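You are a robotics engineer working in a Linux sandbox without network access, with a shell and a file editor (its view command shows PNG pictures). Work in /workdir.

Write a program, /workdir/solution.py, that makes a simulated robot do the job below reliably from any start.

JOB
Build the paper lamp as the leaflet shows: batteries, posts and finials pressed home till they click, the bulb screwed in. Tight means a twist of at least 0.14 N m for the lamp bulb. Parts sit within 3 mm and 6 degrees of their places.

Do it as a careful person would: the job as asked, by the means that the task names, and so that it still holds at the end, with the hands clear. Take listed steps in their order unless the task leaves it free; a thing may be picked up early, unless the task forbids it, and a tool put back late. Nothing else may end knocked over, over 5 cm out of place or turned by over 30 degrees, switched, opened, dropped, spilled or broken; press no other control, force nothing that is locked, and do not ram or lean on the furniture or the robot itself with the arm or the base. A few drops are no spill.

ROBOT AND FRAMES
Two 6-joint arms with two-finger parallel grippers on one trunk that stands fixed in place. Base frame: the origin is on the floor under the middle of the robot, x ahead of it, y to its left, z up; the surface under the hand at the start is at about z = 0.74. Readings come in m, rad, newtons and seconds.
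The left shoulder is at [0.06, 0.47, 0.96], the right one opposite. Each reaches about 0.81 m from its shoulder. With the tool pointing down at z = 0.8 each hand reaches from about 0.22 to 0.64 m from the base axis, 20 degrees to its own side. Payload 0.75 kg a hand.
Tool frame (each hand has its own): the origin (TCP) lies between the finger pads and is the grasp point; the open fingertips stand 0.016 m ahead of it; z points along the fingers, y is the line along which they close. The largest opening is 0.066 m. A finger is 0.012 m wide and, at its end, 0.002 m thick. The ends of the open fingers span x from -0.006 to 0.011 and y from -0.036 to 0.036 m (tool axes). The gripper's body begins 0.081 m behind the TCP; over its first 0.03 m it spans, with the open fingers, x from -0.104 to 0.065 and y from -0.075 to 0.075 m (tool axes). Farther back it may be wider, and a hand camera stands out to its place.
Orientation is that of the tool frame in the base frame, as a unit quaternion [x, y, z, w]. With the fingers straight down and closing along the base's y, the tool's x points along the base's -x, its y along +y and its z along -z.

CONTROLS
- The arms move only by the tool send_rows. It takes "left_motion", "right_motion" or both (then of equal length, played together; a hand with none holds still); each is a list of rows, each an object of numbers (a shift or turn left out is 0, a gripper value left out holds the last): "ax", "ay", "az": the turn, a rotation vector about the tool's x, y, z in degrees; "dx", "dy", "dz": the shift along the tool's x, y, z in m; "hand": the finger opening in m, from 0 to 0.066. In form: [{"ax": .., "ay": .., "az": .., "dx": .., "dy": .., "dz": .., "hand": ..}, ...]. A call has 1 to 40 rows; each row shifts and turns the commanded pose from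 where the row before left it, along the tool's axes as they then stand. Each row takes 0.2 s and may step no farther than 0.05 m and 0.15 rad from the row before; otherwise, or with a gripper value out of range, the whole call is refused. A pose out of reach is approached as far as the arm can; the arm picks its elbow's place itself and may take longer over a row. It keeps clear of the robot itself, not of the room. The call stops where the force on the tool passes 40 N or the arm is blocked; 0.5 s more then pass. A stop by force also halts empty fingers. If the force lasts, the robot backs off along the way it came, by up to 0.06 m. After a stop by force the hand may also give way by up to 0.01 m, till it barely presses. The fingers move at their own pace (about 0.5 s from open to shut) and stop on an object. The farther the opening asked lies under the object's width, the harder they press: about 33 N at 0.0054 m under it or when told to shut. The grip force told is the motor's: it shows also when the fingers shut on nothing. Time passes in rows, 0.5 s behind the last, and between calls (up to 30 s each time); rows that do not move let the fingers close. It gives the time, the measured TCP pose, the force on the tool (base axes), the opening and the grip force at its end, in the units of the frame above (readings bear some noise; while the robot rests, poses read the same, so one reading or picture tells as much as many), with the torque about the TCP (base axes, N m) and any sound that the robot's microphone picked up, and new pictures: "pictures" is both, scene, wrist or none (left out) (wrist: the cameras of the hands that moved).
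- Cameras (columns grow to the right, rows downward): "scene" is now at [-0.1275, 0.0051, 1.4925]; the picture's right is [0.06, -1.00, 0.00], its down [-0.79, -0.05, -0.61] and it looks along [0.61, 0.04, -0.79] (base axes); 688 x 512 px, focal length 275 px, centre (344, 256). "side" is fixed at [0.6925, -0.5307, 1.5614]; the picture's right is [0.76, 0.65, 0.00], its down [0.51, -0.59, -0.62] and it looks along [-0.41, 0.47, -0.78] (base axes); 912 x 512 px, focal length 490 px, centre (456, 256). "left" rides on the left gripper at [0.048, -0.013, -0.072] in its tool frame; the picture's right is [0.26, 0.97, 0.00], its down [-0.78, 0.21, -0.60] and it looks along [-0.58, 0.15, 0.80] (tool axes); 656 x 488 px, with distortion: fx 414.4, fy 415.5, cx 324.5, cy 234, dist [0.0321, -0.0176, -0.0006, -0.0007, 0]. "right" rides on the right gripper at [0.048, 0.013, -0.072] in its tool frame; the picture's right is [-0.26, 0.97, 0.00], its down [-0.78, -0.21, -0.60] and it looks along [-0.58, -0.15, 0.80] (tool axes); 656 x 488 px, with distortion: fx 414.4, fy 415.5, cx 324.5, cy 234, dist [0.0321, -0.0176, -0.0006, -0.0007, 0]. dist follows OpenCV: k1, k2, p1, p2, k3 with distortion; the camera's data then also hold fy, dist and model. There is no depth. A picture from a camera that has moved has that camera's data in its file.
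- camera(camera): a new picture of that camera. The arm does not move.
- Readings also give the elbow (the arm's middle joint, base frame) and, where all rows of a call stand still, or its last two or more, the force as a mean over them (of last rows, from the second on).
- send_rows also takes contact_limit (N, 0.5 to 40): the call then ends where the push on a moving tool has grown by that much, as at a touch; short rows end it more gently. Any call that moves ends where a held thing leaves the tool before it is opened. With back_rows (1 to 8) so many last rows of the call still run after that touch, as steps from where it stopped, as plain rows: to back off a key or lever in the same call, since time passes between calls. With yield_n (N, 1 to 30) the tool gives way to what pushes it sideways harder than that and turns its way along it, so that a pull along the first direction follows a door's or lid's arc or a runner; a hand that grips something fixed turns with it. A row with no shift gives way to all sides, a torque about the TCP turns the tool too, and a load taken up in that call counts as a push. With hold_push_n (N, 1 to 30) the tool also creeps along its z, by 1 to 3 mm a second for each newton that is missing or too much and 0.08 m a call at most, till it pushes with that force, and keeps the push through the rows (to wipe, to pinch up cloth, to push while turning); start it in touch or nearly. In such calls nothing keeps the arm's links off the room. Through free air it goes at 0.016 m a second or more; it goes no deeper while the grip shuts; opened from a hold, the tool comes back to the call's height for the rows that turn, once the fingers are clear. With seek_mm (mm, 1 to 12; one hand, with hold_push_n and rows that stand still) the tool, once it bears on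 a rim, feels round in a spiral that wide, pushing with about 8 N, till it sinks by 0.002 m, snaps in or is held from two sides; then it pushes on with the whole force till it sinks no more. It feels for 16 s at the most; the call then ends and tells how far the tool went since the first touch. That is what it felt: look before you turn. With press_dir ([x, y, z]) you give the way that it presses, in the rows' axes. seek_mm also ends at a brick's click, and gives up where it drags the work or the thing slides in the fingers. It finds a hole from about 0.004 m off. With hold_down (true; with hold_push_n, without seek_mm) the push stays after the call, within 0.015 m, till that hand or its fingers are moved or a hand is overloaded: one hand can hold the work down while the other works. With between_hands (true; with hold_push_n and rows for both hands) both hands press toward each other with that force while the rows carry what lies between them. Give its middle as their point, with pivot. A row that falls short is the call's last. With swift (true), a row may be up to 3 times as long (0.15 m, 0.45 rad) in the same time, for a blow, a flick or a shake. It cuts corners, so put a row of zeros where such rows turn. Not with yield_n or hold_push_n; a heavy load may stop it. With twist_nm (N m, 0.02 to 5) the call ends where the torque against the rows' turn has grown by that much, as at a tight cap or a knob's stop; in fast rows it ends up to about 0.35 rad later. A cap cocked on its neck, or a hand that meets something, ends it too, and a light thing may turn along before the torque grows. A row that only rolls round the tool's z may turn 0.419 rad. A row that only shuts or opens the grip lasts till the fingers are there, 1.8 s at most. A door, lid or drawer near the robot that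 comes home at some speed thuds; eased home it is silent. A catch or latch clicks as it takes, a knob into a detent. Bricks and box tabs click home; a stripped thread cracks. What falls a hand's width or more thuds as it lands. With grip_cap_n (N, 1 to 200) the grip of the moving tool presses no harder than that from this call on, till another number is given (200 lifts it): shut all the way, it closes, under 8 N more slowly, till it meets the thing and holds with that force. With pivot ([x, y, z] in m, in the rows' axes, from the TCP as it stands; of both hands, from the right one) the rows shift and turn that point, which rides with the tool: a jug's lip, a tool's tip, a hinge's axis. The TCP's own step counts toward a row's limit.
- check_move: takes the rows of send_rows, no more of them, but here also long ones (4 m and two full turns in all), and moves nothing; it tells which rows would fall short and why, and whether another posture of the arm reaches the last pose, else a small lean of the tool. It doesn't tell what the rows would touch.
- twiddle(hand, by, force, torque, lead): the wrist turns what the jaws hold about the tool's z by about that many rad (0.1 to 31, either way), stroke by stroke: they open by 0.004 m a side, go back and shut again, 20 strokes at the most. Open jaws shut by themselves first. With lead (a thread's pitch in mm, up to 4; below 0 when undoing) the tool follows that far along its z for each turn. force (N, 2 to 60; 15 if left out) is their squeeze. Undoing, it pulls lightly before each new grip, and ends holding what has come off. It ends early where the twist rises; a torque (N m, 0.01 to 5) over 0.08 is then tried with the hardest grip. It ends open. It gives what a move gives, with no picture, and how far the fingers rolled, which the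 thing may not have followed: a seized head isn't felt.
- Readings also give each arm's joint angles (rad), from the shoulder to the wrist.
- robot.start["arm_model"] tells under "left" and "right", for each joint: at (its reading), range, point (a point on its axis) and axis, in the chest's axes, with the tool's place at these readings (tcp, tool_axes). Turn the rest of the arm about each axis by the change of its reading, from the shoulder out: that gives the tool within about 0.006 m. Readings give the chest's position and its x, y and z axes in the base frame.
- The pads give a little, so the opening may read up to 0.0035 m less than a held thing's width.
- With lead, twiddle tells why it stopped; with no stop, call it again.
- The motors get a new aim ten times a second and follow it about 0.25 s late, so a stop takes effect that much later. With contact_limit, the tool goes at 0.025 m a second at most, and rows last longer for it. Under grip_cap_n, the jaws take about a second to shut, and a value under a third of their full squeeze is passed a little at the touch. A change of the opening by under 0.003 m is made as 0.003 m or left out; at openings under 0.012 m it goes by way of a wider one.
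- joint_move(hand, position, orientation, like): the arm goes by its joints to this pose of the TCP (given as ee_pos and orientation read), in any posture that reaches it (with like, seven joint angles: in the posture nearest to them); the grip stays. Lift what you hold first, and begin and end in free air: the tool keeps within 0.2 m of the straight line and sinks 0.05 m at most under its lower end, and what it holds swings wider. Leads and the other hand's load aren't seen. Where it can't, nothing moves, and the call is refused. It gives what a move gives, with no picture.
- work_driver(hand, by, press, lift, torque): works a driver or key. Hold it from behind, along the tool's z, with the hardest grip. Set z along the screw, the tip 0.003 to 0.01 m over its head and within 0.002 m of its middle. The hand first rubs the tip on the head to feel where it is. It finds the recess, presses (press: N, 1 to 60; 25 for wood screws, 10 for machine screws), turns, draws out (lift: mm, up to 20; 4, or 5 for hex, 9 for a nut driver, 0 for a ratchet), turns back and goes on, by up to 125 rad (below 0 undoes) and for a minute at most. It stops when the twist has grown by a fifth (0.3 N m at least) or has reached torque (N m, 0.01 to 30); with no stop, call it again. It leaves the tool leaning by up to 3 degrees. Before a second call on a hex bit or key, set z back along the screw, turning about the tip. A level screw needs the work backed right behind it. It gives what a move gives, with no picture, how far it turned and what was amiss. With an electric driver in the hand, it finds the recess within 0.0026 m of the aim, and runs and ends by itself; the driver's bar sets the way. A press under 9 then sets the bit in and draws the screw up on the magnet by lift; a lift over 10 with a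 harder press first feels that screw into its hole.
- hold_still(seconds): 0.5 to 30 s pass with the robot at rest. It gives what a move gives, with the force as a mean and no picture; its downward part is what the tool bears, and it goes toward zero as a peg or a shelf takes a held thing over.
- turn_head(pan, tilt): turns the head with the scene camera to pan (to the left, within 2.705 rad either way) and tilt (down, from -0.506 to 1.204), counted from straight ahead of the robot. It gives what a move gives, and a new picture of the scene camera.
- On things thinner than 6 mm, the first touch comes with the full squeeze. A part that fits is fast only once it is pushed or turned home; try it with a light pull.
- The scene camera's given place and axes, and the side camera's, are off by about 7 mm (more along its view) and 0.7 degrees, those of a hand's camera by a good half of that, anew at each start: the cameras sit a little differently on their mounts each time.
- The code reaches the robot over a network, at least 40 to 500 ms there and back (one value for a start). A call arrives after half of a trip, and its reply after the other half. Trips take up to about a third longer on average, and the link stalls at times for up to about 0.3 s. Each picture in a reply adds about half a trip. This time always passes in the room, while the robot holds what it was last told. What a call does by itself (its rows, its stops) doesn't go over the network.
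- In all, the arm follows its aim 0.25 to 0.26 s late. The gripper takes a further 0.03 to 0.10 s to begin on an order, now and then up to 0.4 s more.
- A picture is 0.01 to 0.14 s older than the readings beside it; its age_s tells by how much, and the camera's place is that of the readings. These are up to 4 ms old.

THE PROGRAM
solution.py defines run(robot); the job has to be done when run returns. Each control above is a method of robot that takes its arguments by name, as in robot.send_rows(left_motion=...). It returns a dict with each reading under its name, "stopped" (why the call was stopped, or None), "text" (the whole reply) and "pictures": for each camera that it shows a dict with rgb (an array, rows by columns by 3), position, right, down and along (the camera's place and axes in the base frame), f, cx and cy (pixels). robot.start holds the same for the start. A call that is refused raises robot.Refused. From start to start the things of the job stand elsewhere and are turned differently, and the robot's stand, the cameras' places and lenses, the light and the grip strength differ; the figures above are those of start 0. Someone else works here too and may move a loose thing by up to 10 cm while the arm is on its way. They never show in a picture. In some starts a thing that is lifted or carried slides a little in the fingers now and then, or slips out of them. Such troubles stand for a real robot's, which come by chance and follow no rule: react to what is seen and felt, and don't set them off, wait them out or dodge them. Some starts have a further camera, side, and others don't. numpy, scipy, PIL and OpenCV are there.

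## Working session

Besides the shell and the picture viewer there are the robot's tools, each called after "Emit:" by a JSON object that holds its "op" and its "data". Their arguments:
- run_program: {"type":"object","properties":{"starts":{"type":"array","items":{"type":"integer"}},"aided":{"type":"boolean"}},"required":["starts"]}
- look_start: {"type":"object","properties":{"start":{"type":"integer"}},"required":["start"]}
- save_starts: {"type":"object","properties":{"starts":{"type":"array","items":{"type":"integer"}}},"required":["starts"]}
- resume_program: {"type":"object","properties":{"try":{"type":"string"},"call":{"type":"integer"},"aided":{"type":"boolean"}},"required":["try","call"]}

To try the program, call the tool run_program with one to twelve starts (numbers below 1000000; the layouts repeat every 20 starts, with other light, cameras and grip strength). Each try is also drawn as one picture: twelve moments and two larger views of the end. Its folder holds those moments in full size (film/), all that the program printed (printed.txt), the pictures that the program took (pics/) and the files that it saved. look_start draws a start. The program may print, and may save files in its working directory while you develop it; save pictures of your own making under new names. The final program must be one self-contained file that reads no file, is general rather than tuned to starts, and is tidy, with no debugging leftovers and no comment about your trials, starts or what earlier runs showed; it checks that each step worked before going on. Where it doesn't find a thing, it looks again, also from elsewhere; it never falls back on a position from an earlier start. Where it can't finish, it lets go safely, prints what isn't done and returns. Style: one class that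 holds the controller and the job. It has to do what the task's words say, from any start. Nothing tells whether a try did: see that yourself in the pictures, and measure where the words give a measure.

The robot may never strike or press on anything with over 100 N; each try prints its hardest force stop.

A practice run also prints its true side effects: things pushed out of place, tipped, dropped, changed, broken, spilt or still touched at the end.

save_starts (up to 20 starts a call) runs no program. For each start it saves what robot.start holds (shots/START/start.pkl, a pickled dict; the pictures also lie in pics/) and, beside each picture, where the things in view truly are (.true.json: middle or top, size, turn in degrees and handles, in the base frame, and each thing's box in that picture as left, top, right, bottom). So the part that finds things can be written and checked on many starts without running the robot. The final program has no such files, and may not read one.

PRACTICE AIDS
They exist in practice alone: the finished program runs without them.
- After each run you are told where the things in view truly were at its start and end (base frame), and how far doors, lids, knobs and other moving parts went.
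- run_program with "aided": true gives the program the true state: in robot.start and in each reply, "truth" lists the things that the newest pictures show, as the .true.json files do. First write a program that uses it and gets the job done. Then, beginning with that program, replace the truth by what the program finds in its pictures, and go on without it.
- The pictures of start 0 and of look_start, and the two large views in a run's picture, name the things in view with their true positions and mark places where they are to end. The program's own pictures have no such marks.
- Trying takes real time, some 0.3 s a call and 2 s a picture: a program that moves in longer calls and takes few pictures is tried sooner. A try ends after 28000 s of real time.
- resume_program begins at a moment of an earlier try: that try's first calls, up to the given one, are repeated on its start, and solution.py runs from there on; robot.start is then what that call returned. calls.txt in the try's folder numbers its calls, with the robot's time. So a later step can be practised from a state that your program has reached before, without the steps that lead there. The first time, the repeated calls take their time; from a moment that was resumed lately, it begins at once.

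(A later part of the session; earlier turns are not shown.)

```bash
cd /workdir && cat src/kin.py src/model.py; sed -n 350,375p src/core.py | head -20
```

```text
"""Builds the paper lamp with two arms.

A solid model of the kit and the grippers is fitted to the edges in the hand cameras' pictures. One Kalman
filter draws from these fits both the places of the parts and the errors of the arms' own readings.
"""
from contextlib import suppress
from functools import partial
from itertools import product
from types import SimpleNamespace as Record

import cv2
import numpy as np
from scipy.spatial.transform import Rotation

# ---------------------------------------------------------------- poses

UP = np.array([0.0, 0.0, 1.0])


def rx(angle):
    c, s = np.cos(angle), np.sin(angle)
    return np.array([[1, 0, 0], [0, c, -s], [0, s, c]])


def ry(angle):
    c, s = np.cos(angle), np.sin(angle)
    return np.array([[c, 0, s], [0, 1, 0], [-s, 0, c]])


def rz(angle):
    c, s = np.cos(angle), np.sin(angle)
    return np.array([[c, -s, 0], [s, c, 0], [0, 0, 1]])


def skew(v):
    return np.array([[0, -v[2], v[1]], [v[2], 0, -v[0]], [-v[1], v[0], 0]])


def expm(vector):
    return cv2.Rodrigues(np.array(vector, float))[0]


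def logm(R):
    return Rotation.from_matrix(R).as_rotvec()


def pose(R=np.eye(3), at=(0, 0, 0)):
    T = np.eye(4)
    T[:3, :3], T[:3, 3] = R, at
    return T


def shift(x, y, z):
    return pose(at=(x, y, z))


def inverse(T):
    return pose(T[:3, :3].T, -T[:3, :3].T @ T[:3, 3])


def apply(T, points):
    return np.asarray(points) @ T[:3, :3].T + T[:3, 3]


def nudge(step):
    return pose(expm(step[3:]), step[:3])


def offset(A, B):
    """The shift and turn that lead from pose A to pose B, in the axes of A."""
    D = inverse(A) @ B
    return np.r_[D[:3, 3], logm(D[:3, :3])]


def adjoint(D):
    """Turns a small step of the frame D into the same motion of the frame that D is given in."""
    A = np.zeros((6, 6))
    A[:3, :3] = A[3:, 3:] = D[:3, :3]
    A[:3, 3:] = skew(D[:3, 3]) @ D[:3, :3]
    return A


def variances(*sigmas):
    return np.diag(np.hstack(sigmas) ** 2)


# ---------------------------------------------------------------- the arms

SIDE = {'left': -1.0, 'right': 1.0}
UPPER_ARM, ELBOW_OFFSET, FOREARM, HAND = np.hypot(0.3, 0.06), np.arctan2(0.06, 0.3), 0.3, 0.1997
LOWEST = np.array([-3.0, -1.7, 0.4, -2.95, 0.2, -2.99])
HIGHEST = np.array([3.0, 1.19, 2.42, 2.95, 2.14, 2.99])
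OPEN = 0.066

# The masses of upper arm, forearm and hand that each joint bears.
BORNE = np.array([1.0, 0.9, 0.9]) * (np.arange(6)[:, None] < [2, 3, 6])
# Each joint's stiffness (N m/rad). Its sag and its friction (rad), without load and for each N m of it.
STIFFNESS = np.array([100.0, 170.0, 220.0, 18.0, 55.0, 13.0])
SAG = np.array([[0, 4.5, 0, 0, 1.5, 0], [0, 2.6, 1.5, 9, 8, 0]]) / 1000
FRICTION = np.array([[2.6, 8.5, 6.5, 2.8, 3.5, 1.5], [0, 1.55, 0, 0, 0, 0]]) / 1000
WORTH_TURNING_BACK = np.array([0.6, 1, 1.5, 2, 2, 3]) / 1000


def chain(side, q):
    """The tool's pose, and a point and the axis of each joint, seen from the shoulder."""
    waist = rz(side * q[0])
    upper = waist @ ry(q[1])
    fore = upper @ ry(q[2])
    roll = fore @ rz(side * q[3])
    tool = roll @ ry(q[4]) @ rz(side * q[5])
    elbow = upper @ [0.06, 0, 0.3]
    wrist = elbow + FOREARM * fore[:, 2]
    points = np.array([np.zeros(3), np.zeros(3), elbow, wrist, wrist, wrist])
    axes = np.array([side * UP, waist[:, 1], waist[:, 1], side * fore[:, 2], roll[:, 1], side * tool[:, 2]])
    return pose(tool, wrist + HAND * tool[:, 2]), points, axes


def forward(side, q):
    return chain(side, q)[0]


def jacobian(side, q):
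    T, points, axes = chain(side, q)
    return np.vstack([np.cross(axes, T[:3, 3] - points).T, axes.T])


def backward(side, T):
    """The joint angles for a pose of the tool, elbow up; a stretched arm if the pose is too far."""
    wrist = T[:3, 3] - HAND * T[:3, 2]
    azimuth, radius = np.arctan2(wrist[1], wrist[0]), np.hypot(wrist[0], wrist[1])
    bend = np.arccos(np.clip((wrist @ wrist - UPPER_ARM ** 2 - FOREARM ** 2) / (2 * UPPER_ARM * FOREARM), -1, 1))
    slope = np.arctan2(radius, wrist[2]) - np.arctan2(FOREARM * np.sin(bend), UPPER_ARM + FOREARM * np.cos(bend))
    M = (rz(azimuth) @ ry(slope + bend)).T @ T[:3, :3]
    return np.array([side * azimuth, slope - ELBOW_OFFSET, bend + ELBOW_OFFSET, side * np.arctan2(M[1, 2], M[0, 2]),
                     np.arccos(np.clip(M[2, 2], -1, 1)), side * np.arctan2(M[2, 1], -M[2, 0])])


def weight_torques(side, q):
    """What the arm weighs on each of its joints."""
    T, points, axes = chain(side, q)
    middles = np.array([(points[1] + points[2]) / 2, (points[2] + points[3]) / 2, points[3] + 0.08 * T[:3, 2]])
    moments = BORNE @ middles - BORNE.sum(1)[:, None] * points
    return 9.81 * (axes[:, 1] * moments[:, 0] - axes[:, 0] * moments[:, 1])


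def lags(side, q):
    """How far the aim has to lie from each joint to turn it backward, and forward, against weight and friction."""
    weight = weight_torques(side, q)
    return np.outer((-1, 1), FRICTION[0] + FRICTION[1] * np.abs(weight)) - SAG[0] - SAG[1] * weight


def slack(q):
    """How far the joints are from the ends of their useful range."""
    return min((q - LOWEST).min(), (HIGHEST - q).min())


def tool_axes(heading, lean):
    """Fingers that close level and lean from straight down toward the heading, with the camera below them."""
    return rz(heading) @ ry(np.pi - lean)


def upright(T):
    """The pose, tipped by the least turn that sets its z axis straight up."""
    axis = np.cross(T[:3, 2], UP)
    size = max(np.linalg.norm(axis), 1e-9)
    return pose(expm(axis / size * np.arctan2(size, T[2, 2])) @ T[:3, :3], T[:3, 3])


def rows_between(side, a, b):
    """Rows for the robot that carry its aim from one set of joint angles to another."""
    for count in range(1, 100):
        poses = [forward(side, q) for q in np.linspace(a, b, count + 1)]
        steps = np.array([offset(A, B) for A, B in zip(poses, poses[1:])])
        if np.linalg.norm(steps[:, :3], axis=1).max() < 0.0495 and np.linalg.norm(steps[:, 3:], axis=1).max() < 0.148:
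            break
    return [as_row(step) for step in steps]


def as_row(step):
    return dict(zip(('dx', 'dy', 'dz', 'ax', 'ay', 'az'), map(float, np.r_[step[:3], np.degrees(step[3:])])))


# The kit's frame has its origin under the middle of the base, on top of the mat; x points away from the robot.
def box(x, y, z, sx, sy, sz, rounding=0.0):
    """A rounded box for keeping clear of: its middle, its inner half sizes and its rounding."""
    return [x, y, z, sx / 2 - rounding, sy / 2 - rounding, sz / 2 - rounding, rounding]


def model(name, solids, boxes, play=(0.001, 0.001, 0.001, 0.01, 0.01, 0.01), **traits):
    """A kind of thing: its looks, its boxes and its traits.

    A part has so much play in its holder. Lying about, it shows so much area of its colour within the radius of
    its heart, and has one of its rests: an attitude, the heart's height, and turns about the vertical."""
    return Record(**vars(shape(solids)), name=name, boxes=np.array(boxes), play=play, **traits)


CORNERS = np.array([(1, 1), (1, -1), (-1, 1), (-1, -1)])
FLUSH = 0.0001
POST_STANDS = [(-0.155, 0.15 + 0.065 * k) for k in range(4)]
PANEL_STANDS = [(-0.16, -0.15 - 0.06 * k) for k in range(4)]
RINGS = [(-0.155, 0.07, 0.013, 0.0075, 0.012), (-0.155, 0.015, 0.013, 0.0075, 0.012), (-0.155, -0.06, 0.015, 0.0072, 0.014)]
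RAILS = [(0.0, 0.178), (0.0, 0.262)]
TABLE_TOP, BASE_TOP, SOCKET_TOP, PITCH = -0.004, 0.03, 0.045, 0.06
WELLS = [(0.038, 0.018), (0.038, -0.018)]
LYING, ALL_WAYS = ry(np.pi / 2), np.arange(24) * np.pi / 12
LEAFLET = pose(ry(0.45), (0.125, 0, 0))
PLATFORM = box(-0.132, 0, 0.616, 0.6, 1.4, 0.4, 0.02)

GROUND = model('ground', [
    block(0.2, 0, 0.93, 1.1, -0.03, TABLE_TOP, 'table', traced=False),
    block(-0.07, 0, 0.34, 0.82, -0.014, 0, 'mat', spacing=0.004137),
], [box(0.2, 0, -0.1 + TABLE_TOP, 1.1, 1.6, 0.2), box(-0.07, 0, -0.05, 0.34, 0.82, 0.1), box(0, 0.6, 0.04, 0.5, 0.3, 0.1)])

HOLDERS = model('holders', [
    *(block(x, y, 0.032, 0.032, -0.002, 0.018, 'pine') for x, y in POST_STANDS),
    *(block(x, y, 0.12, 0.016, -0.002, 0.02, 'pine') for x, y in PANEL_STANDS),
    *(block(x, y, 0.16, 0.01, -0.002, 0.012, 'pine') for x, y in RAILS),
    *(lathe(x, y, [(outer, -0.002), (outer, top)], 'pine') for x, y, outer, _, top in RINGS),
    *(lathe(x, y, [(inner, 0), (inner, top + FLUSH)], 'hole') for x, y, _, inner, top in RINGS),
], [*(box(x, y, 0.009, 0.032, 0.032, 0.018) for x, y in POST_STANDS),
    *(box(x, y, 0.01, 0.12, 0.016, 0.02) for x, y in PANEL_STANDS),
    *(box(x, y, 0.006, 0.16, 0.01, 0.012) for x, y in RAILS),
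    *(box(x, y, 0, a * outer, b * outer, 2 * top, 0.003) for x, y, outer, _, top in RINGS for a, b in ((2, 1.2), (1.2, 2)))])

BASE = model('base', [
    block(0, 0, 0.152, 0.152, 0, BASE_TOP, 'wood'),
    block(0, 0, 0.162, 0.162, 0, 0.009, 'wood'),
    *(block(x, y, 0.0126, 0.0126, 0.02, BASE_TOP + FLUSH, 'hole') for x, y in CORNERS * PITCH),
    *(lathe(x, y, [(0.0074, 0.02), (0.0074, BASE_TOP + FLUSH)], 'hole') for x, y in WELLS),
    lathe(0, 0, [(0.013, 0.02), (0.013, SOCKET_TOP)], 'white'),
    lathe(0, 0, [(0.0071, 0.02), (0.0071, SOCKET_TOP + FLUSH)], 'steel'),
    block(0.0223, 0, 0.0095, 0.05, 0.02, BASE_TOP + FLUSH, 'label'),
], [box(0, 0, 0.015, 0.152, 0.152, 0.03), box(0, 0, 0.0045, 0.162, 0.162, 0.009), box(0, 0, 0.03, 0.026, 0.026, 0.03, 0.004)],
    play=[0.001, 0.001, 0.0001, 0.0005, 0.0005, 0.005], heart=(0, 0, 0.03))


def rail(a, b):
    """One of the four rails that form a post's grooves, which flare at the top."""
    return loft([rectangle(a * inner, a * 0.01, b * inner, b * 0.01, z)
                 for inner, z in ((0.0028, 0.017), (0.0028, 0.14), (0.005, 0.151))], 'wood')


POST = model('post', [
    loft([rectangle(-half, half, -half, half, z) for half, z in ((0.0045, 0.0005), (0.006, 0.0025), (0.006, 0.018))], 'wood'),
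    *(rail(a, b) for a, b in CORNERS),
    block(0, 0, 0.01, 0.01, 0.017, 0.151, 'wood'),
    *(block(0, 0, *sides, 0.018, 0.14, 'hole', traced=False) for sides in ((0.0194, 0.0056), (0.0056, 0.0194))),
    lathe(0, 0, [(0.0039, 0.15), (0.0039, 0.1715), (0.002, 0.175)], 'wood', sides=16),
], [box(0, 0, 0.009, 0.012, 0.012, 0.018), box(0, 0, 0.084, 0.02, 0.02, 0.134), box(0, 0, 0.16, 0.008, 0.008, 0.03, 0.004)],
    play=[0.0003, 0.0003, 0.0003, 0.01, 0.01, 0.01], colour='wood', heart=(0, 0, 0.084), area=0.0035, radius=0.092,
    rests=[(LYING, 0.01, ALL_WAYS)])

PANEL = model('panel', [
    *(block(a * 0.0495, 0, 0.009, 0.005, 0, 0.134, 'wood') for a in (-1, 1)),
    *(block(0, 0, 0.104, 0.005, z, z + 0.0065, 'wood') for z in (0, 0.1275)),
    block(0, 0, 0.1, 0.002, 0.004, 0.13, 'paper', traced=False),
], [box(0, 0, 0.067, 0.108, 0.005, 0.134)],
    play=[0.001, 0.0005, 0.0003, 0.02, 0.001, 0.004], heart=(0, 0, 0.067), radius=0.055, rests=[(np.eye(3), 0.067, [0])])

BARS = [(0.0607, 0, 0.0306, 0.152), (-0.0607, 0, 0.0306, 0.152), (0, 0.0607, 0.152, 0.0306), (0, -0.0607, 0.152, 0.0306)]
FRAME = model('frame', [
    *(block(*bar, 0, 0.012, 'wood') for bar in BARS),
    *(lathe(x, y, [(0.0047, 0.006), (0.0047, 0.012 + FLUSH)], 'hole', sides=16) for x, y in CORNERS * PITCH),
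], [box(x, y, 0.006, sx, sy, 0.012) for x, y, sx, sy in BARS],
    play=[0.002, 0.002, 0.0002, 0.001, 0.001, 0.01], colour='wood', heart=(0, 0, 0.006), area=0.016, radius=0.108,
    rests=[(np.eye(3), 0.006, ALL_WAYS / 4), (np.eye(3), 0.018, ALL_WAYS / 4)])

BATTERY = model('battery', [
    lathe(0, 0, [(0.0068, 0), (0.0068, 0.0357)], 'green'),
    lathe(0, 0, [(0.0068, 0.0357), (0.0068, 0.0488)], 'copper'),
], [box(0, 0, 0.025, 0.014, 0.014, 0.05, 0.005)],
    colour='green', heart=(0, 0, 0.0185), area=0.0005, radius=0.032,
    rests=[(LYING, 0.007, ALL_WAYS), (np.eye(3), 0.0185, [0])])

BULB = model('bulb', [
    lathe(0, 0, [(0.0062, 0.001), (0.0062, 0.0136)], 'steel'),
    lathe(0, 0, [(0.0075, 0.0136), (0.0188, 0.0397), (0.0202, 0.046), (0.0196, 0.0578), (0.0139, 0.0658), (0.004, 0.07)], 'white'),
], [box(0, 0, 0.05, 0.04, 0.04, 0.04, 0.02), box(0, 0, 0.032, 0.03, 0.03, 0.03, 0.015), box(0, 0, 0.012, 0.014, 0.014, 0.024, 0.005)],
    colour='white', heart=(0, 0, 0.045), area=0.0015, radius=0.045,
    rests=[(ry(1.274), 0.0185, ALL_WAYS), (LYING, 0.02, ALL_WAYS), (np.eye(3), 0.046, [0])])

FINIAL = model('finial', [
    lathe(0, 0, [(0.0088, 0), (0.0088, 0.018), (0.006, 0.0212)], 'brass'),
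    lathe(0, 0, [(0.0042, -FLUSH), (0.0042, 0.01)], 'hole', traced=False),
], [box(0, 0, 0.0105, 0.018, 0.018, 0.021, 0.006)],
    colour='brass', heart=(0, 0, 0.0103), area=0.00035, radius=0.014,
    rests=[(np.eye(3), 0.0103, [0]), (LYING, 0.009, ALL_WAYS), (rx(np.pi), 0.0109, [0])])

ROOF = model('roof', [
    block(0, 0, 0.088, 0.088, 0, 0.008, 'wood', traced=False),
    loft([rectangle(-half, half, -half, half, z) for half, z in ((0.049, 0.0078), (0.049, 0.0102), (0.016, 0.023))], 'wood'),
    lathe(0, 0, [(0.0079, 0.022), (0.0079, 0.041)], 'brass'),
    lathe(0, 0, [(0.0079, 0.04), (0.0099, 0.0418), (0.0099, 0.0424), (0.008, 0.044)], 'brass'),
], [box(0, 0, 0.006, 0.098, 0.098, 0.012), box(0, 0, 0.009, 0.075, 0.075, 0.018), box(0, 0, 0.012, 0.048, 0.048, 0.024),
    box(0, 0, 0.034, 0.018, 0.018, 0.02, 0.006)],
    colour='wood', heart=(0, 0, 0.012), area=0.008, radius=0.07,
    rests=[(np.eye(3), 0.012, ALL_WAYS / 4)])

STOCK = [(FRAME, 1), (ROOF, 1), (POST, 4), (BULB, 1), (BATTERY, 2), (FINIAL, 4)]
STEPS = [BATTERY, BULB, POST, PANEL, FRAME, FINIAL, ROOF]
LAYOUT = [(BASE, pose()), (FRAME, shift(0, 0.22, 0.012)), *((POST, shift(x, y, 0.001)) for x, y in POST_STANDS),
          *((PANEL, pose(rx(-0.04), (x, y - 0.0005, 0))) for x, y in PANEL_STANDS)]


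def finger(side):
    """A finger in the tool's frame, when the hand is shut."""
    def section(x0, x1, y0, y1, z):
        return rectangle(x0, x1, side * y0, side * y1, z)
    tip, middle = (-0.0015, 0.0086, 0.0, 0.002, 0.0159), (-0.016, 0.0167, 0.004, 0.0198, -0.025)
    root = [(-0.017, 0.0177, 0.0035, 0.0208, -0.0249), (-0.029, 0.034, 0.003, 0.021, -0.06), (-0.029, 0.034, 0.003, 0.021, -0.08)]
    return model('finger', [loft([section(*tip), section(*middle)], 'finger', spacing=0.00113),
                            loft([section(*ring) for ring in root], 'finger', traced=False)],
                 [box(0.0025, side * 0.003, 0.01, 0.014, 0.006, 0.012), box(0.002, side * 0.007, -0.003, 0.023, 0.011, 0.014),
                  box(0.0005, side * 0.011, -0.018, 0.032, 0.016, 0.016), box(0.001, side * 0.013, -0.054, 0.056, 0.02, 0.056, 0.004)])


FINGERS = [finger(-1), finger(1)]
GRIPPER_BOXES = [box(0.002, 0, -0.097, 0.064, 0.15, 0.034), box(-0.083, 0, -0.115, 0.046, 0.046, 0.046, 0.008),
                 box(-0.045, 0, -0.125, 0.05, 0.036, 0.03), box(0, 0, -0.165, 0.07, 0.07, 0.14, 0.025),
                 box(0.048, 0, -0.081, 0.036, 0.052, 0.03, 0.008)]
GRIPPER = model('gripper', [block(x, y, 2 * (a + r), 2 * (b + r), z - c - r, z + c + r, 'finger', traced=False)
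                            for x, y, z, a, b, c, r in GRIPPER_BOXES], GRIPPER_BOXES)


# ---------------------------------------------------------------- keeping clear

def shell(boxes, spacing, margin=0.0):
    """Spheres (x, y, z, radius) that cover the skin of rounded boxes."""
    spheres = []
    for *middle, a, b, c, rounding in boxes:
        halves = np.array([a, b, c])
        counts = np.where(halves < 0.25 * spacing, 1, np.ceil(2 * halves / spacing) + 1).astype(int)
        grid = np.stack(np.meshgrid(*(np.linspace(-1, 1, n) * (n > 1) for n in counts)), -1).reshape(-1, 3)
        grid = grid[((np.abs(grid) == 1) | (counts == 1)).any(1)]
        spheres.append(np.c_[middle + grid * halves, np.full(len(grid), rounding + (halves * (counts == 1)).max() + margin)])
    return np.vstack(spheres)


def finger_skin():
    """Points on the finger that lies toward the tool's y, when the hand is shut."""
    sections = np.array([(-0.075, -0.024, 0.028, 0.003, 0.022), (-0.05, -0.028, 0.032, 0.003, 0.022),
                         (-0.025, -0.016, 0.0175, 0.004, 0.02), (0.016, -0.002, 0.009, 0.0, 0.0025)])
    points = []
    for z in (0.016, 0.011, 0.006, 0.0, -0.007, -0.015, -0.025, -0.037, -0.05, -0.065):
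        x0, x1, y0, y1 = (np.interp(z, sections[:, 0], column) for column in sections[:, 1:].T)
        points += [(x, y, z, 0.0) for x in np.linspace(x0, x1, 3 if z > -0.02 else 5) for y in (y0, y1)]
    return np.array(points)


FINGER_SKIN, GRIPPER_SKIN = finger_skin(), shell(GRIPPER_BOXES, 0.019, margin=0.004)


def fingers_skin(width):
    one = FINGER_SKIN + [0, width / 2, 0, 0]
    return np.vstack([one, one * [1, -1, 1, 1]])


def hand_boxes(T, width):
    return [(T, GRIPPER.boxes)] + [(T @ shift(0, side * width / 2, 0), one.boxes) for side, one in zip((-1, 1), FINGERS)]


def moved(T, spheres):
    return np.c_[apply(T, spheres[:, :3]), spheres[:, 3]]


def obstacles(placements):
    """Gathers pairs of a pose and its boxes for quick measuring."""
    axes = np.concatenate([np.tile(T[:3, :3], (len(boxes), 1, 1)) for T, boxes in placements])
    middle = np.vstack([apply(T, np.asarray(boxes)[:, :3]) for T, boxes in placements])
    sizes = np.vstack([np.asarray(boxes)[:, 3:] for _, boxes in placements])
    extent = np.einsum('mij,mj->mi', np.abs(axes), sizes[:, :3]) + sizes[:, 3:]
    return Record(axes=axes, origin=np.einsum('mi,mij->mj', middle, axes), half=sizes[:, :3], rounding=sizes[:, 3],
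                  low=middle - extent, high=middle + extent)


def gap(spheres, things, enough=0.05):
    """The least distance between the spheres and the obstacles, up to what is enough."""
    centres, radii = spheres[:, :3], spheres[:, 3:]
    near = ((things.low < (centres + radii).max(0) + enough) & (things.high > (centres - radii).min(0) - enough)).all(1)
    if not near.any():
        return enough
    out = np.abs(centres @ things.axes[near] - things.origin[near, None]) - things.half[near, None]
    x, y, z = out.transpose(2, 0, 1)
    outside = np.sqrt(np.maximum(x, 0) ** 2 + np.maximum(y, 0) ** 2 + np.maximum(z, 0) ** 2)
    distance = outside + np.minimum(np.maximum(np.maximum(x, y), z), 0) - things.rounding[near, None] - radii.T
    return min(distance.min(), enough)
        self.note('guesses', kind.name, found[0].T[:3, 3], found[0].share > 0.62, *[f'{g.T[:3, 2].round(1)} {g.merit:.0f} {g.share:.2f}' for g in found[:3]])
        return found

    def scan(self, arm):
        """Looks for the missing parts."""
        result = self.look(arm)
        if result.good:
            self.discover(result.sights[0].view)

    def reconsider(self, view, part):
        """Sees in a close picture whether a loose part rests another way round than was thought."""
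        self.balance(view)
        if view.balance is None:
            return False
        kind, eye = part.model, placed(view.camera)[:3, 3]
        guesses = self.guesses(view, kind, apply(part.T, kind.heart) - eye, part)
        same = max([guess.merit for guess in guesses if guess.T[:3, 2] @ part.T[:3, 2] > 0.8], default=0)
        if guesses[0].share < 0.45 or guesses[0].merit < 1.02 * same:
            return False
        part.T = guesses[0].T
```

```bash
cd /workdir && cat src/dev.py src/full.py src/exp11.py; ls runs | tail -15; cat tools/moves.py
```

```text
import sys, time, pickle, os, traceback
cv2.setNumThreads(1)
np.set_printoptions(precision=4,suppress=True,linewidth=220)
def fmt(x):
    if isinstance(x,(float,np.floating)): return f'{x:.4g}'
    if isinstance(x,np.ndarray): return np.array2string(x,precision=4,separator=' ')
    return str(x)
class Spy:
    def __init__(s,r): s.r=r; s.n=0; s.b=None
    def __getattr__(s,k):
        f=getattr(s.r,k)
        if k in('start','Refused') or not callable(f): return f
        def g(**a):
            s.n+=1; s.last=r=f(**a)
            if s.b is not None:
                s.b.clock=r.get('clock',s.b.clock)
                extra=[l for l in r.get('text','').split('\n') if l.strip() and not l.startswith(('left_','right_','chest','head','clock','left joints','right joints'))]
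                if k in('camera','joint_move','turn_head'): extra=[l for l in extra if 'heard' in l or 'stop' in l]
                extra=[l for l in extra if 'stops so far' not in l]
                if extra: s.b.note('REPLY',k,'|'.join(extra)[:260])
            return r
        return g
class Dev(LampBuilder):
    def __init__(self,robot):
        self.out=open('dev.txt','w',buffering=1); self.log=[]; self.clock=0; self.calls=0; self.shot=0; self.t0=time.time(); self.overlays=True; self.pending=None
        super().__init__(Spy(robot)); self.robot.b=self
    def note(self,*a): print(f'[{self.robot.n} {self.clock:.0f}]',*map(fmt,a),file=self.out)
    def note_play(self,arm,path,free): self.pending=dict(path=np.array(path),free=free,learnt=arm.learnt.copy())
    def send(self,arm,rows,**o):
        q0=arm.joints.copy(); aim=arm.aim.copy(); pend,self.pending=self.pending,None
        r=super().send(arm,rows,**o); self.reply=r
        self.log.append(dict(h=arm.name,n=self.robot.n,q0=q0,aim0=aim,rows=rows,q=arm.joints.copy(),o=o,T=arm.tool.T.copy(),play=pend,r={k:v for k,v in r.items() if k!='pictures'}))
        return r
    def measure_mount(self,arm):
        r=super().measure_mount(arm); self.note('mount',arm.name,support(r)[0],(offset(arm.mount,arm.camera.T)*1e3).round(1)); return r
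    def snap(self,arm):
        v=super().snap(arm); v.call=self.robot.n; return v
    def register(self,views,focus=()):
        T0=[v.arm.tool.T.copy() for v in views]; F0=[p.T.copy() for p in focus]
        r=super().register(views,focus); self.shot+=1
        self.note('see',self.shot,*[f'{v.arm.name[0]} {(offset(T,v.arm.tool.T)*1e3).round(1).tolist()}' for v,T in zip(views,T0)],'%.2f/%d'%support(r),*[f'{p.model.name} {"%.2f/%d"%support(r,[p])} {(offset(T,p.T)*1e3).round(1).tolist()}' for p,T in zip(focus,F0)])
        if self.overlays:
            for seen in r.sights: cv2.imwrite(f'see{self.shot:03d}_{seen.view.arm.name}.jpg',draw(seen,1.5),[1,85])
        self.log.append(dict(shot=self.shot,views=[dict(call=v.call,h=v.arm.name,C=placed(v.camera),bodies=[(b.model.name,placed(b)) for b in self.bodies()]) for i,v in enumerate(views)]))
        return r
    def save(self):
        import resource
        self.note('cpu',time.process_time(),'real',time.time()-self.t0,'MB',resource.getrusage(0).ru_maxrss//1024)
        pickle.dump(self.log,open('log.pkl','wb'))
    def checkpoint(self,name):
        self.calls=self.robot.n
        d={k:v for k,v in vars(self).items() if k not in('robot','out','log')}
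        models={id(m):k for k,m in globals().items() if isinstance(m,Record) and hasattr(m,'boxes')}; models.update({id(m):f'FINGERS[{i}]' for i,m in enumerate(FINGERS)})
        class P(pickle.Pickler):
            def persistent_id(s,o): return models.get(id(o))
        with open(f'state_{name}.pkl','wb') as f: P(f).dump(d)
        self.note('CHECKPOINT',name,'call',self.calls)
    def advance(self,kind,seat):
        self.checkpoint(str(self.robot.n)); return super().advance(kind,seat)
    @classmethod
    def restore(cls,robot,path):
        class U(pickle.Unpickler):
            def persistent_load(s,k): return eval(k)
        self=cls.__new__(cls); vars(self).update(U(open(path,'rb')).load())
        self.robot=Spy(robot); self.robot.n=self.calls; self.robot.b=self; self.out=open('dev.txt','w',buffering=1); self.log=[]; self.t0=time.time()
        return self
def guarded(b,f):
    try: f(b)
    except Exception: b.note(traceback.format_exc()); print(traceback.format_exc()[-300:])
    b.save()
def run(robot): guarded(Dev(robot),Dev.build)
def experiment(b):
    hold=max(b.holds_on(b.base),key=lambda h:h.merit+(h.arm.name=='left')); arm=hold.arm; other=b.other(arm)
    b.park(other); b.grasp(arm,b.base,hold.grip)
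    other.course=[]; arm.course=[arm.tool.T]
    b.view(other,apply(b.base.T,(-0.05,-0.05*other.side,0.02)),0.25,other.side*1.0,0.35)
    def see(tag):
        b.loosen(b.base,variances(0.003,0.003,0.003,0.02,0.02,0.12))
        r=b.look(arm,other,focus=[b.base]); b.note(tag,'base',b.base.T[:3,3]*1e3,logm(b.base.T[:3,:3]),'tool',arm.tool.T[:3,3]*1e3,np.arctan2(arm.tool.T[1,1],arm.tool.T[0,1]),b.reply[arm.name+'_force'],b.reply[arm.name+'_wrist_torque'],arm.width)
    see('held'); start=arm.tool.T.copy(); C=shift(*b.base.T[:3,3])
    for f in (3,6,9):
        b.glide(arm,shift(0,0,0.003)@start,step=0.002,rest=2,force=-f,free=False); see(f'pull {f}')
        if b.base.T[2,3]>0.002: break
    for t in (0.1,0.2,0.3):
        b.glide(arm,shift(0,0,0.003)@C@pose(rz(t))@inverse(C)@start,step=0.003,rest=2,force=-f,free=False); see(f'turn {t}')
    b.glide(arm,C@pose(rz(t))@inverse(C)@start,step=0.002,rest=2,free=False); see('down')
    b.let_go(arm); see('free')
def run(robot): guarded(Dev.restore(robot,'/workdir/runs/015_start103/state_60.pkl'),experiment)
015_start107
015_start108
015_start109
015_start117
016_start103
017_start101
017_start122
017_start123
017_start124
017_start126
017_start130
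017_start132
017_start135
017_start137
017_start139
import pickle,sys,numpy as np
np.set_printoptions(precision=1,suppress=True,linewidth=200)
s,a,b=sys.argv[1],int(sys.argv[2]),int(sys.argv[3])
f=lambda v,k=1,p=0:' '.join(f'{x*k:.{p}f}' for x in v)
for e in pickle.load(open(f'/workdir/runs/{s}/log.pkl','rb')):
    if 'n' in e and a<=e['n']<=b:
        h=e['h'];r=e['r'];T=e['T']
        print(e['n'],h[0],len(e['rows']),'F',f(r[h+'_force']),'M',f(r[h+'_wrist_torque'],1,2),'w',round(r[h+'_grip_width']*1e3,1),'T',f(T[:3,3],1e3,1),'yaw %.2f'%np.arctan2(T[1,1],T[0,1]),'q',f(e['q'],1,2),'aim-q',f(e['aim0']-e['q'],1e3),(r['stopped'] or '')[:60])
```

```bash
cd /workdir && for s in 101 122 123 124 126 130 132 135 137 139; do echo "== $s"; grep -E "SETBACK|ROOM|ease|\] base [\[]|cpu" runs/017_start$s/dev.txt | cut -c1-150 | uniq -f2 -c | head -40; done
```

```text
== 101
      1 [47 88] ease 0.2195
      1 [47 88] ROOM [0. 0. 0.] [ 0.     0.    -0.092] 0.3108
      1 [62 121] base [ 0.0015 -0.0001  0.0001] [ 0.     -0.     -0.1209]
      1 [143 276] ease 0.3924
      1 [849 1641] cpu 207.9 real 4140 MB 276
== 122
      1 [58 86] ease -0.02445
      1 [58 86] ROOM [0. 0. 0.] [0.    0.    0.276] 0.2924
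      1 [73 114] base [-0.0003  0.0004  0.0002] [-0.0001 -0.0001  0.2592]
      1 [189 308] ease 0.3752
      6 [282 479] SETBACK the left arm was stopped
      2 [830 1340] SETBACK the finial is not where it was
      1 [907 1482] cpu 220.5 real 3765 MB 294
== 123
      1 [47 75] ease -0.4
      1 [47 75] ROOM [-0.014  0.012  0.   ] [0.    0.    0.368] 0.2371
      1 [61 100] base [-0.014   0.0117  0.0001] [-0.     -0.0001  0.3615]
      1 [289 444] ease 0.2744
      1 [455 727] SETBACK there is no room to turn the bulb
      2 [1113 1760] SETBACK the finial does not go in
      1 [1197 1869] SETBACK the finial lies another way round than it seemed
      1 [1265 1982] cpu 286 real 4815 MB 190
== 124
      1 [47 84] ease 0.314
      1 [184 351] ease 0.3091
      1 [820 1616] cpu 204.2 real 3925 MB 262
== 126
      1 [57 108] ease 0.2234
      1 [111 200] SETBACK the battery is not where it was
      1 [187 349] ease 0.2246
      1 [900 1719] cpu 251.9 real 4239 MB 300
== 130
      1 [47 68] ease -0.4
      1 [47 68] ROOM [-0.014  0.012  0.   ] [0.    0.    0.276] 0.262
      1 [62 94] base [-0.0136  0.013   0.0001] [ 0.     -0.      0.3045]
      1 [189 323] ease 0.3893
      1 [764 1310] SETBACK the finial is not where it was
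      1 [920 1566] cpu 264.8 real 3931 MB 300
== 132
      1 [47 84] ease -0.4
      1 [47 84] ROOM [0.    0.012 0.   ] [0.    0.    0.276] 0.09452
      1 [62 115] base [0.0002 0.0115 0.0002] [ 0.     -0.0001  0.2727]
      1 [189 318] ease 0.1606
      1 [189 318] ROOM [-0.014 -0.012  0.   ] [ 0.     0.    -0.368] 0.2648
      1 [205 356] base [-0.0129 -0.0103  0.0005] [-0.0001 -0.0001 -0.2046]
      1 [323 576] SETBACK there is no room to turn the bulb
      1 [439 750] SETBACK the post does not go in
      1 [447 766] SETBACK the post is not where it was
      2 [578 1013] SETBACK the panel is not where it was
      1 [602 1091] SETBACK the right arm fell short
      3 [838 1506] SETBACK the finial is not where it was
      1 [1031 1851] cpu 246.2 real 4477 MB 238
== 135
      1 [47 77] ease 0.4448
      1 [172 303] ease 0.4474
      3 [544 956] SETBACK the panel does not go in
      1 [1017 1653] SETBACK the finial is not where it was
      1 [1103 1788] cpu 307.9 real 4572 MB 253
== 137
      1 [47 78] ease -0.4
      4 [148 205] SETBACK no battery is within reach
      1 [215 324] ease -0.4
      1 [215 324] ROOM [-0.041  0.012  0.   ] [0.   0.   0.46] 0.1466
      1 [233 356] base [-0.0012 -0.0006  0.0003] [ 0.     -0.0002  0.2053]
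     13 [615 953] SETBACK no panel is within reach
      1 [615 953] SETBACK panel 1 could not be put in
      1 [617 995] cpu 151.6 real 2634 MB 193
== 139
      1 [57 101] ease 0.5241
      1 [178 294] ease 0.5287
      2 [945 1483] SETBACK the finial does not go in
      1 [1282 1922] cpu 304 real 5038 MB 308
```

```bash
cd /workdir && python3 tools/moves.py 017_start137 216 233; grep -E "^\[(21[5-9]|22[0-9]|23[0-3]) " runs/017_start137/dev.txt | cut -c1-260; echo; python3 tools/moves.py 017_start132 190 205;  echo; python3 tools/moves.py 017_start123 48 61; echo; python3 tools/moves.py 017_start130 48 62
```

```text
216 r 19 F 6 6 7 M 0.22 -0.33 -0.01 w 38.4 T -347.8 -299.5 392.0 yaw 1.92 q 0.76 -0.45 1.75 -0.00 1.65 0.40 aim-q -11 -22 3 7 2 -1 
217 l 19 F -16 13 5 M 0.29 0.26 -0.04 w 39.9 T -21.1 20.4 80.7 yaw 0.79 q 0.73 0.90 1.07 0.05 0.46 -0.17 aim-q -3 -9 -7 3 -11 -2 
219 l 4 F -20 17 3 M -0.28 -0.24 0.02 w 39.9 T -8.3 9.4 61.6 yaw 0.78 q 0.73 1.01 0.93 0.05 0.50 -0.17 aim-q -2 -14 3 -5 -11 6 
221 l 3 F -22 19 4 M -0.31 -0.18 0.01 w 39.9 T -1.8 3.9 50.4 yaw 0.78 q 0.73 1.07 0.84 0.04 0.52 -0.16 aim-q 0 -11 -3 -8 -9 10 
222 l 2 F 24 -20 -8 M 0.18 0.34 -0.02 w 39.9 T -2.2 2.5 51.1 yaw 0.79 q 0.73 1.07 0.84 0.03 0.52 -0.14 aim-q 1 -59 7 2 -11 -5 
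223 l 2 F 19 -19 -7 M 0.18 0.16 -0.01 w 39.9 T -2.9 1.8 51.9 yaw 0.79 q 0.73 1.07 0.84 0.04 0.52 -0.15 aim-q -4 -58 9 4 -13 -6 
224 l 1 F 20 -19 -3 M 0.27 0.03 0.00 w 25.5 T -1.9 2.8 51.9 yaw 0.79 q 0.73 1.07 0.84 0.05 0.52 -0.16 aim-q -1 -58 7 -5 -11 5 
225 l 4 F -9 8 -15 M -0.26 -0.27 0.01 w 24.7 T 0.2 0.5 59.1 yaw 0.78 q 0.73 1.07 0.82 0.05 0.53 -0.16 aim-q -0 -88 2 1 -29 -1 
226 l 21 F -22 19 0 M -0.20 -0.34 0.14 w 24.7 T -2.2 1.8 54.2 yaw 0.82 q 0.74 1.06 0.85 -0.02 0.51 -0.07 aim-q 133 -186 200 -670 58 998 stopped in row 3 (left hand): the force on the tool passed i
227 l 19 F -12 11 0 M -0.19 -0.29 0.03 w 24.7 T -3.7 2.5 53.9 yaw 0.84 q 0.75 1.05 0.88 -0.05 0.48 -0.03 aim-q 128 -146 184 -621 84 963 stopped in row 3 (left hand): the force on the tool passed i
228 l 1 F 9 -7 -10 M 0.16 0.34 -0.02 w 24.7 T -3.7 2.6 54.1 yaw 0.84 q 0.75 1.05 0.88 -0.06 0.49 -0.02 aim-q -0 -33 -5 4 -8 -5 
229 l 2 F 10 -8 -6 M 0.25 0.32 0.06 w 39.6 T -2.2 2.0 56.0 yaw 0.84 q 0.75 1.05 0.88 -0.06 0.48 -0.02 aim-q -0 -31 -5 9 1 -9 
230 l 4 F 19 -18 -5 M 0.25 0.33 0.03 w 39.6 T -16.9 15.4 105.5 yaw 0.85 q 0.75 0.86 1.08 -0.08 0.42 -0.00 aim-q 2 -38 19 9 -11 -11 
231 l 27 F 3 -4 -8 M -0.04 -0.23 0.01 w 65.6 T -36.5 10.7 185.1 yaw -2.85 q 0.70 0.82 0.85 0.25 0.86 2.34 aim-q -2 -32 -2 5 1 0 
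[215 324] see 65 r [-0.1, -0.0, 0.3, 0.2, -0.7, -0.6] 0.76/536 bulb 0.74/77 [-0.7, -0.3, -0.9, -2.8, -10.1, 5.1]
[215 324] rival 0.7406 77.12 0.7162 77.06 [  1.8   0.6   0.2  15.3 -37.2  -5.2]
[215 324] CHECKPOINT 215 call 215
[215 324] ease -0.4
[215 324] ROOM [-0.041  0.012  0.   ] [0.   0.   0.46] 0.1466
[218 334] see 66 l [0.7, -0.3, 0.6, 1.0, 1.6, -0.1] 0.85/410 base 0.91/249 [0.1, 0.1, 0.0, 0.0, -0.0, -1.3]
[220 336] see 67 l [0.2, -0.1, 0.1, 0.2, 0.1, 0.1] 0.77/304 base 0.82/198 [0.1, -0.0, 0.0, 0.0, -0.0, 0.3]
[223 339] at part left [ 0.0407 -1.6441  2.2908]
[224 340] closed 0.0255
[226 343] REPLY send_rows stopped in row 3 (left hand): the force on the tool passed its limit at 40 N (the readings are from after the stop); the commanded pose is now the measured one
[227 344] REPLY send_rows stopped in row 3 (left hand): the force on the tool passed its limit at 40 N (the readings are from after the stop); the commanded pose is now the measured one
[233 356] see 68 l [0.0, 0.0, 0.0, 0.0, 0.0, 0.0] 0.37/855 base 0.02/437 [0.0, 0.0, 0.0, 0.0, 0.0, 0.0]
[233 356] rival 0.01828 437.8 0.0345 436.2 [  7.2  -2.5   0.   -0.    0.  134. ]
[233 356] rival 0.01828 437.8 0.9608 416.3 [  30.3  -28.8    0.    -0.    -0.3 -256.2]
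[233 356] JUMP
[233 356] see 69 l [0.2, 0.2, 0.0, 0.8, 0.0, -1.1] 0.90/836 base 0.96/414 [-0.2, -0.2, 0.0, 0.0, 0.0, 1.5]
[233 356] base [-0.0012 -0.0006  0.0003] [ 0.     -0.0002  0.2053]
[233 356] STEP put_in right 1.436 0

190 r 29 F 8 8 7 M 0.35 -0.23 0.03 w 38.5 T -300.7 -296.6 392.4 yaw 1.91 q 0.76 -0.45 1.74 0.00 1.65 0.40 aim-q -6 -27 9 -3 -1 1 
191 l 16 F -15 17 4 M 0.24 0.21 0.09 w 39.6 T -23.2 25.5 83.4 yaw 1.06 q 0.83 0.81 1.19 -0.32 0.59 0.49 aim-q 3 -3 -18 -4 -9 -2 
193 l 4 F -17 18 5 M 0.13 0.02 -0.01 w 39.6 T -10.5 18.6 62.0 yaw 1.05 q 0.82 0.90 1.10 -0.31 0.59 0.47 aim-q -3 -6 -17 5 -4 -0 
195 l 3 F -18 19 4 M -0.16 -0.24 -0.13 w 39.6 T -2.5 14.6 49.3 yaw 1.06 q 0.81 0.95 1.04 -0.30 0.60 0.46 aim-q -2 -8 -13 1 -3 -1 
196 l 1 F -10 9 6 M 0.31 0.23 0.18 w 25.5 T -2.5 14.5 49.2 yaw 1.06 q 0.82 0.95 1.04 -0.30 0.60 0.46 aim-q -2 -9 -12 1 -2 -1 
197 l 5 F 12 -14 -18 M 0.26 0.31 0.13 w 25.5 T -2.0 14.6 49.8 yaw 1.06 q 0.82 0.95 1.03 -0.30 0.60 0.46 aim-q -0 -84 -23 -1 -8 -4 
198 l 28 F 0 0 1 M 0.11 0.02 -0.02 w 25.2 T -0.5 11.8 49.6 yaw 0.95 q 0.80 0.95 1.04 -0.19 0.56 0.26 aim-q -65 14 -125 586 116 -950 stopped in row 6 (left hand): the force on the tool passed i
199 l 24 F -12 10 -2 M 0.21 -0.07 0.14 w 24.8 T -13.2 -7.0 50.3 yaw 0.42 q 0.73 1.00 0.94 0.38 0.69 -0.70 aim-q 2 -7 -8 0 -5 7 
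200 l 1 F -10 7 -10 M -0.08 -0.22 0.26 w 24.4 T -13.3 -7.0 50.3 yaw 0.41 q 0.73 1.00 0.94 0.38 0.69 -0.71 aim-q 1 -32 -6 -2 -6 7 
201 l 2 F 9 -8 -6 M 0.21 0.17 -0.11 w 39.6 T -12.3 -9.1 54.2 yaw 0.41 q 0.73 1.00 0.93 0.39 0.69 -0.72 aim-q 1 -31 2 -11 -7 16 
202 l 4 F 21 -19 -4 M 0.26 0.22 -0.17 w 39.6 T -18.1 8.0 105.4 yaw 0.40 q 0.71 0.84 1.08 0.43 0.68 -0.77 aim-q -1 -32 7 -13 -6 15 
203 l 18 F 17 -20 -1 M 0.22 0.26 -0.01 w 65.5 T -84.5 -35.6 166.9 yaw 2.74 q 0.89 0.67 1.19 0.11 0.63 1.84 aim-q 1 -24 -6 -5 10 15 

48 l 18 F -11 15 4 M 0.23 0.24 0.16 w 40.0 T -27.5 14.8 78.8 yaw 1.05 q 0.84 0.80 1.27 -0.46 0.45 0.72 aim-q 1 -7 -15 -1 -6 -1 
50 l 4 F -14 17 4 M -0.24 -0.23 -0.11 w 40.0 T -12.7 7.0 60.2 yaw 1.05 q 0.83 0.89 1.17 -0.43 0.46 0.68 aim-q -3 -7 -14 -2 4 1 
52 l 3 F -15 16 4 M -0.24 -0.21 -0.12 w 40.0 T -4.2 3.4 49.6 yaw 1.05 q 0.82 0.93 1.11 -0.41 0.46 0.66 aim-q -1 -2 -22 -3 8 2 
53 l 1 F -16 17 5 M -0.13 -0.33 -0.02 w 25.7 T -4.8 2.8 49.4 yaw 1.04 q 0.82 0.94 1.11 -0.40 0.47 0.65 aim-q -1 -3 -19 -12 5 10 
54 l 5 F -4 4 -17 M -0.23 -0.18 -0.14 w 25.7 T -3.3 1.7 52.7 yaw 1.04 q 0.82 0.94 1.10 -0.39 0.48 0.64 aim-q 1 -85 -14 -13 -14 9 
55 l 17 F -17 23 -3 M -0.36 0.11 -0.15 w 25.7 T -19.1 12.3 52.8 yaw 1.40 q 0.91 0.95 1.06 -0.70 0.72 1.24 aim-q 2 -30 -22 -23 -2 6 
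56 l 4 F -12 15 6 M 0.40 -0.04 0.07 w 25.7 T -19.5 12.7 49.0 yaw 1.41 q 0.91 0.96 1.06 -0.70 0.72 1.24 aim-q 2 -8 -11 2 -2 6 
57 l 1 F -7 10 -0 M -0.03 -0.25 -0.09 w 25.7 T -19.3 12.8 49.0 yaw 1.41 q 0.91 0.96 1.06 -0.70 0.72 1.24 aim-q 0 -31 -5 -5 -4 2 
58 l 2 F -6 8 -0 M 0.05 -0.02 -0.04 w 39.7 T -19.6 12.6 49.0 yaw 1.41 q 0.91 0.96 1.06 -0.69 0.72 1.24 aim-q 1 -31 -4 -9 -3 2 
59 l 5 F 15 -19 -8 M -0.26 -0.02 -0.21 w 39.7 T -44.2 15.5 81.1 yaw 1.41 q 0.94 0.84 1.18 -0.71 0.74 1.28 aim-q 3 -55 7 -8 1 8 
60 l 15 F 0 -0 -8 M -0.11 -0.34 0.14 w 65.7 T -66.0 1.3 153.6 yaw 2.46 q 0.72 0.76 1.02 0.48 0.99 1.37 aim-q -1 -52 -13 3 -0 5 

48 l 26 F -9 10 5 M 0.24 0.11 0.33 w 39.8 T -34.6 9.4 75.2 yaw -1.83 q 0.86 0.74 1.41 -0.80 0.54 -1.96 aim-q 2 -5 -19 6 -2 -13 
50 l 4 F -11 12 5 M 0.22 0.03 0.15 w 39.8 T -18.2 4.8 55.9 yaw -1.83 q 0.84 0.82 1.32 -0.77 0.54 -2.00 aim-q -2 -8 -10 -7 -7 4 
52 l 3 F -12 12 6 M 0.29 0.04 0.16 w 39.8 T -9.0 2.4 44.1 yaw -1.83 q 0.83 0.87 1.27 -0.76 0.53 -2.02 aim-q -1 -9 -10 -14 -8 8 
53 l 2 F 12 -13 -8 M -0.15 0.00 -0.08 w 39.8 T -8.3 1.6 47.1 yaw -1.84 q 0.83 0.86 1.27 -0.78 0.53 -2.01 aim-q 3 -51 -1 -0 -2 -1 
54 l 1 F 16 -17 -3 M 0.27 0.15 0.17 w 25.0 T -8.0 2.2 47.4 yaw -1.84 q 0.83 0.86 1.27 -0.77 0.53 -2.02 aim-q 4 -50 -2 -4 -2 7 
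55 l 4 F 2 -2 -12 M -0.30 0.06 -0.24 w 24.7 T -7.8 1.9 47.9 yaw -1.85 q 0.83 0.86 1.27 -0.77 0.53 -2.03 aim-q 1 -80 -21 -14 1 5 
56 l 14 F -12 16 -4 M -0.27 0.07 -0.27 w 24.6 T -21.5 13.1 50.1 yaw -1.58 q 0.89 0.88 1.24 -0.86 0.75 -1.72 aim-q 3 -27 -30 -12 9 -0 
57 l 4 F -13 18 7 M -0.44 -0.09 -0.61 w 24.7 T -22.1 13.9 47.3 yaw -1.57 q 0.89 0.88 1.23 -0.85 0.76 -1.72 aim-q 4 -6 -14 5 -0 4 
58 l 1 F 8 -11 -1 M 0.16 0.17 0.15 w 24.7 T -22.1 13.9 47.3 yaw -1.57 q 0.89 0.88 1.23 -0.85 0.75 -1.71 aim-q -0 -30 -7 0 -1 -3 
59 l 2 F -5 6 -0 M -0.25 -0.10 -0.26 w 39.7 T -22.5 14.0 47.2 yaw -1.56 q 0.89 0.88 1.23 -0.85 0.76 -1.72 aim-q -0 -30 -5 -5 -4 0 
60 l 5 F 12 -16 -7 M -0.18 -0.06 -0.32 w 39.7 T -48.0 12.5 79.3 yaw -1.57 q 0.93 0.77 1.33 -0.85 0.79 -1.69 aim-q 1 -51 3 5 0 -0 
61 l 9 F -19 21 -3 M -0.19 -0.22 -0.15 w 65.8 T 3.0 5.6 168.8 yaw -1.80 q 0.83 0.89 0.72 -0.43 1.22 -2.52 aim-q -4 -5 -24 2 7 -2 
```

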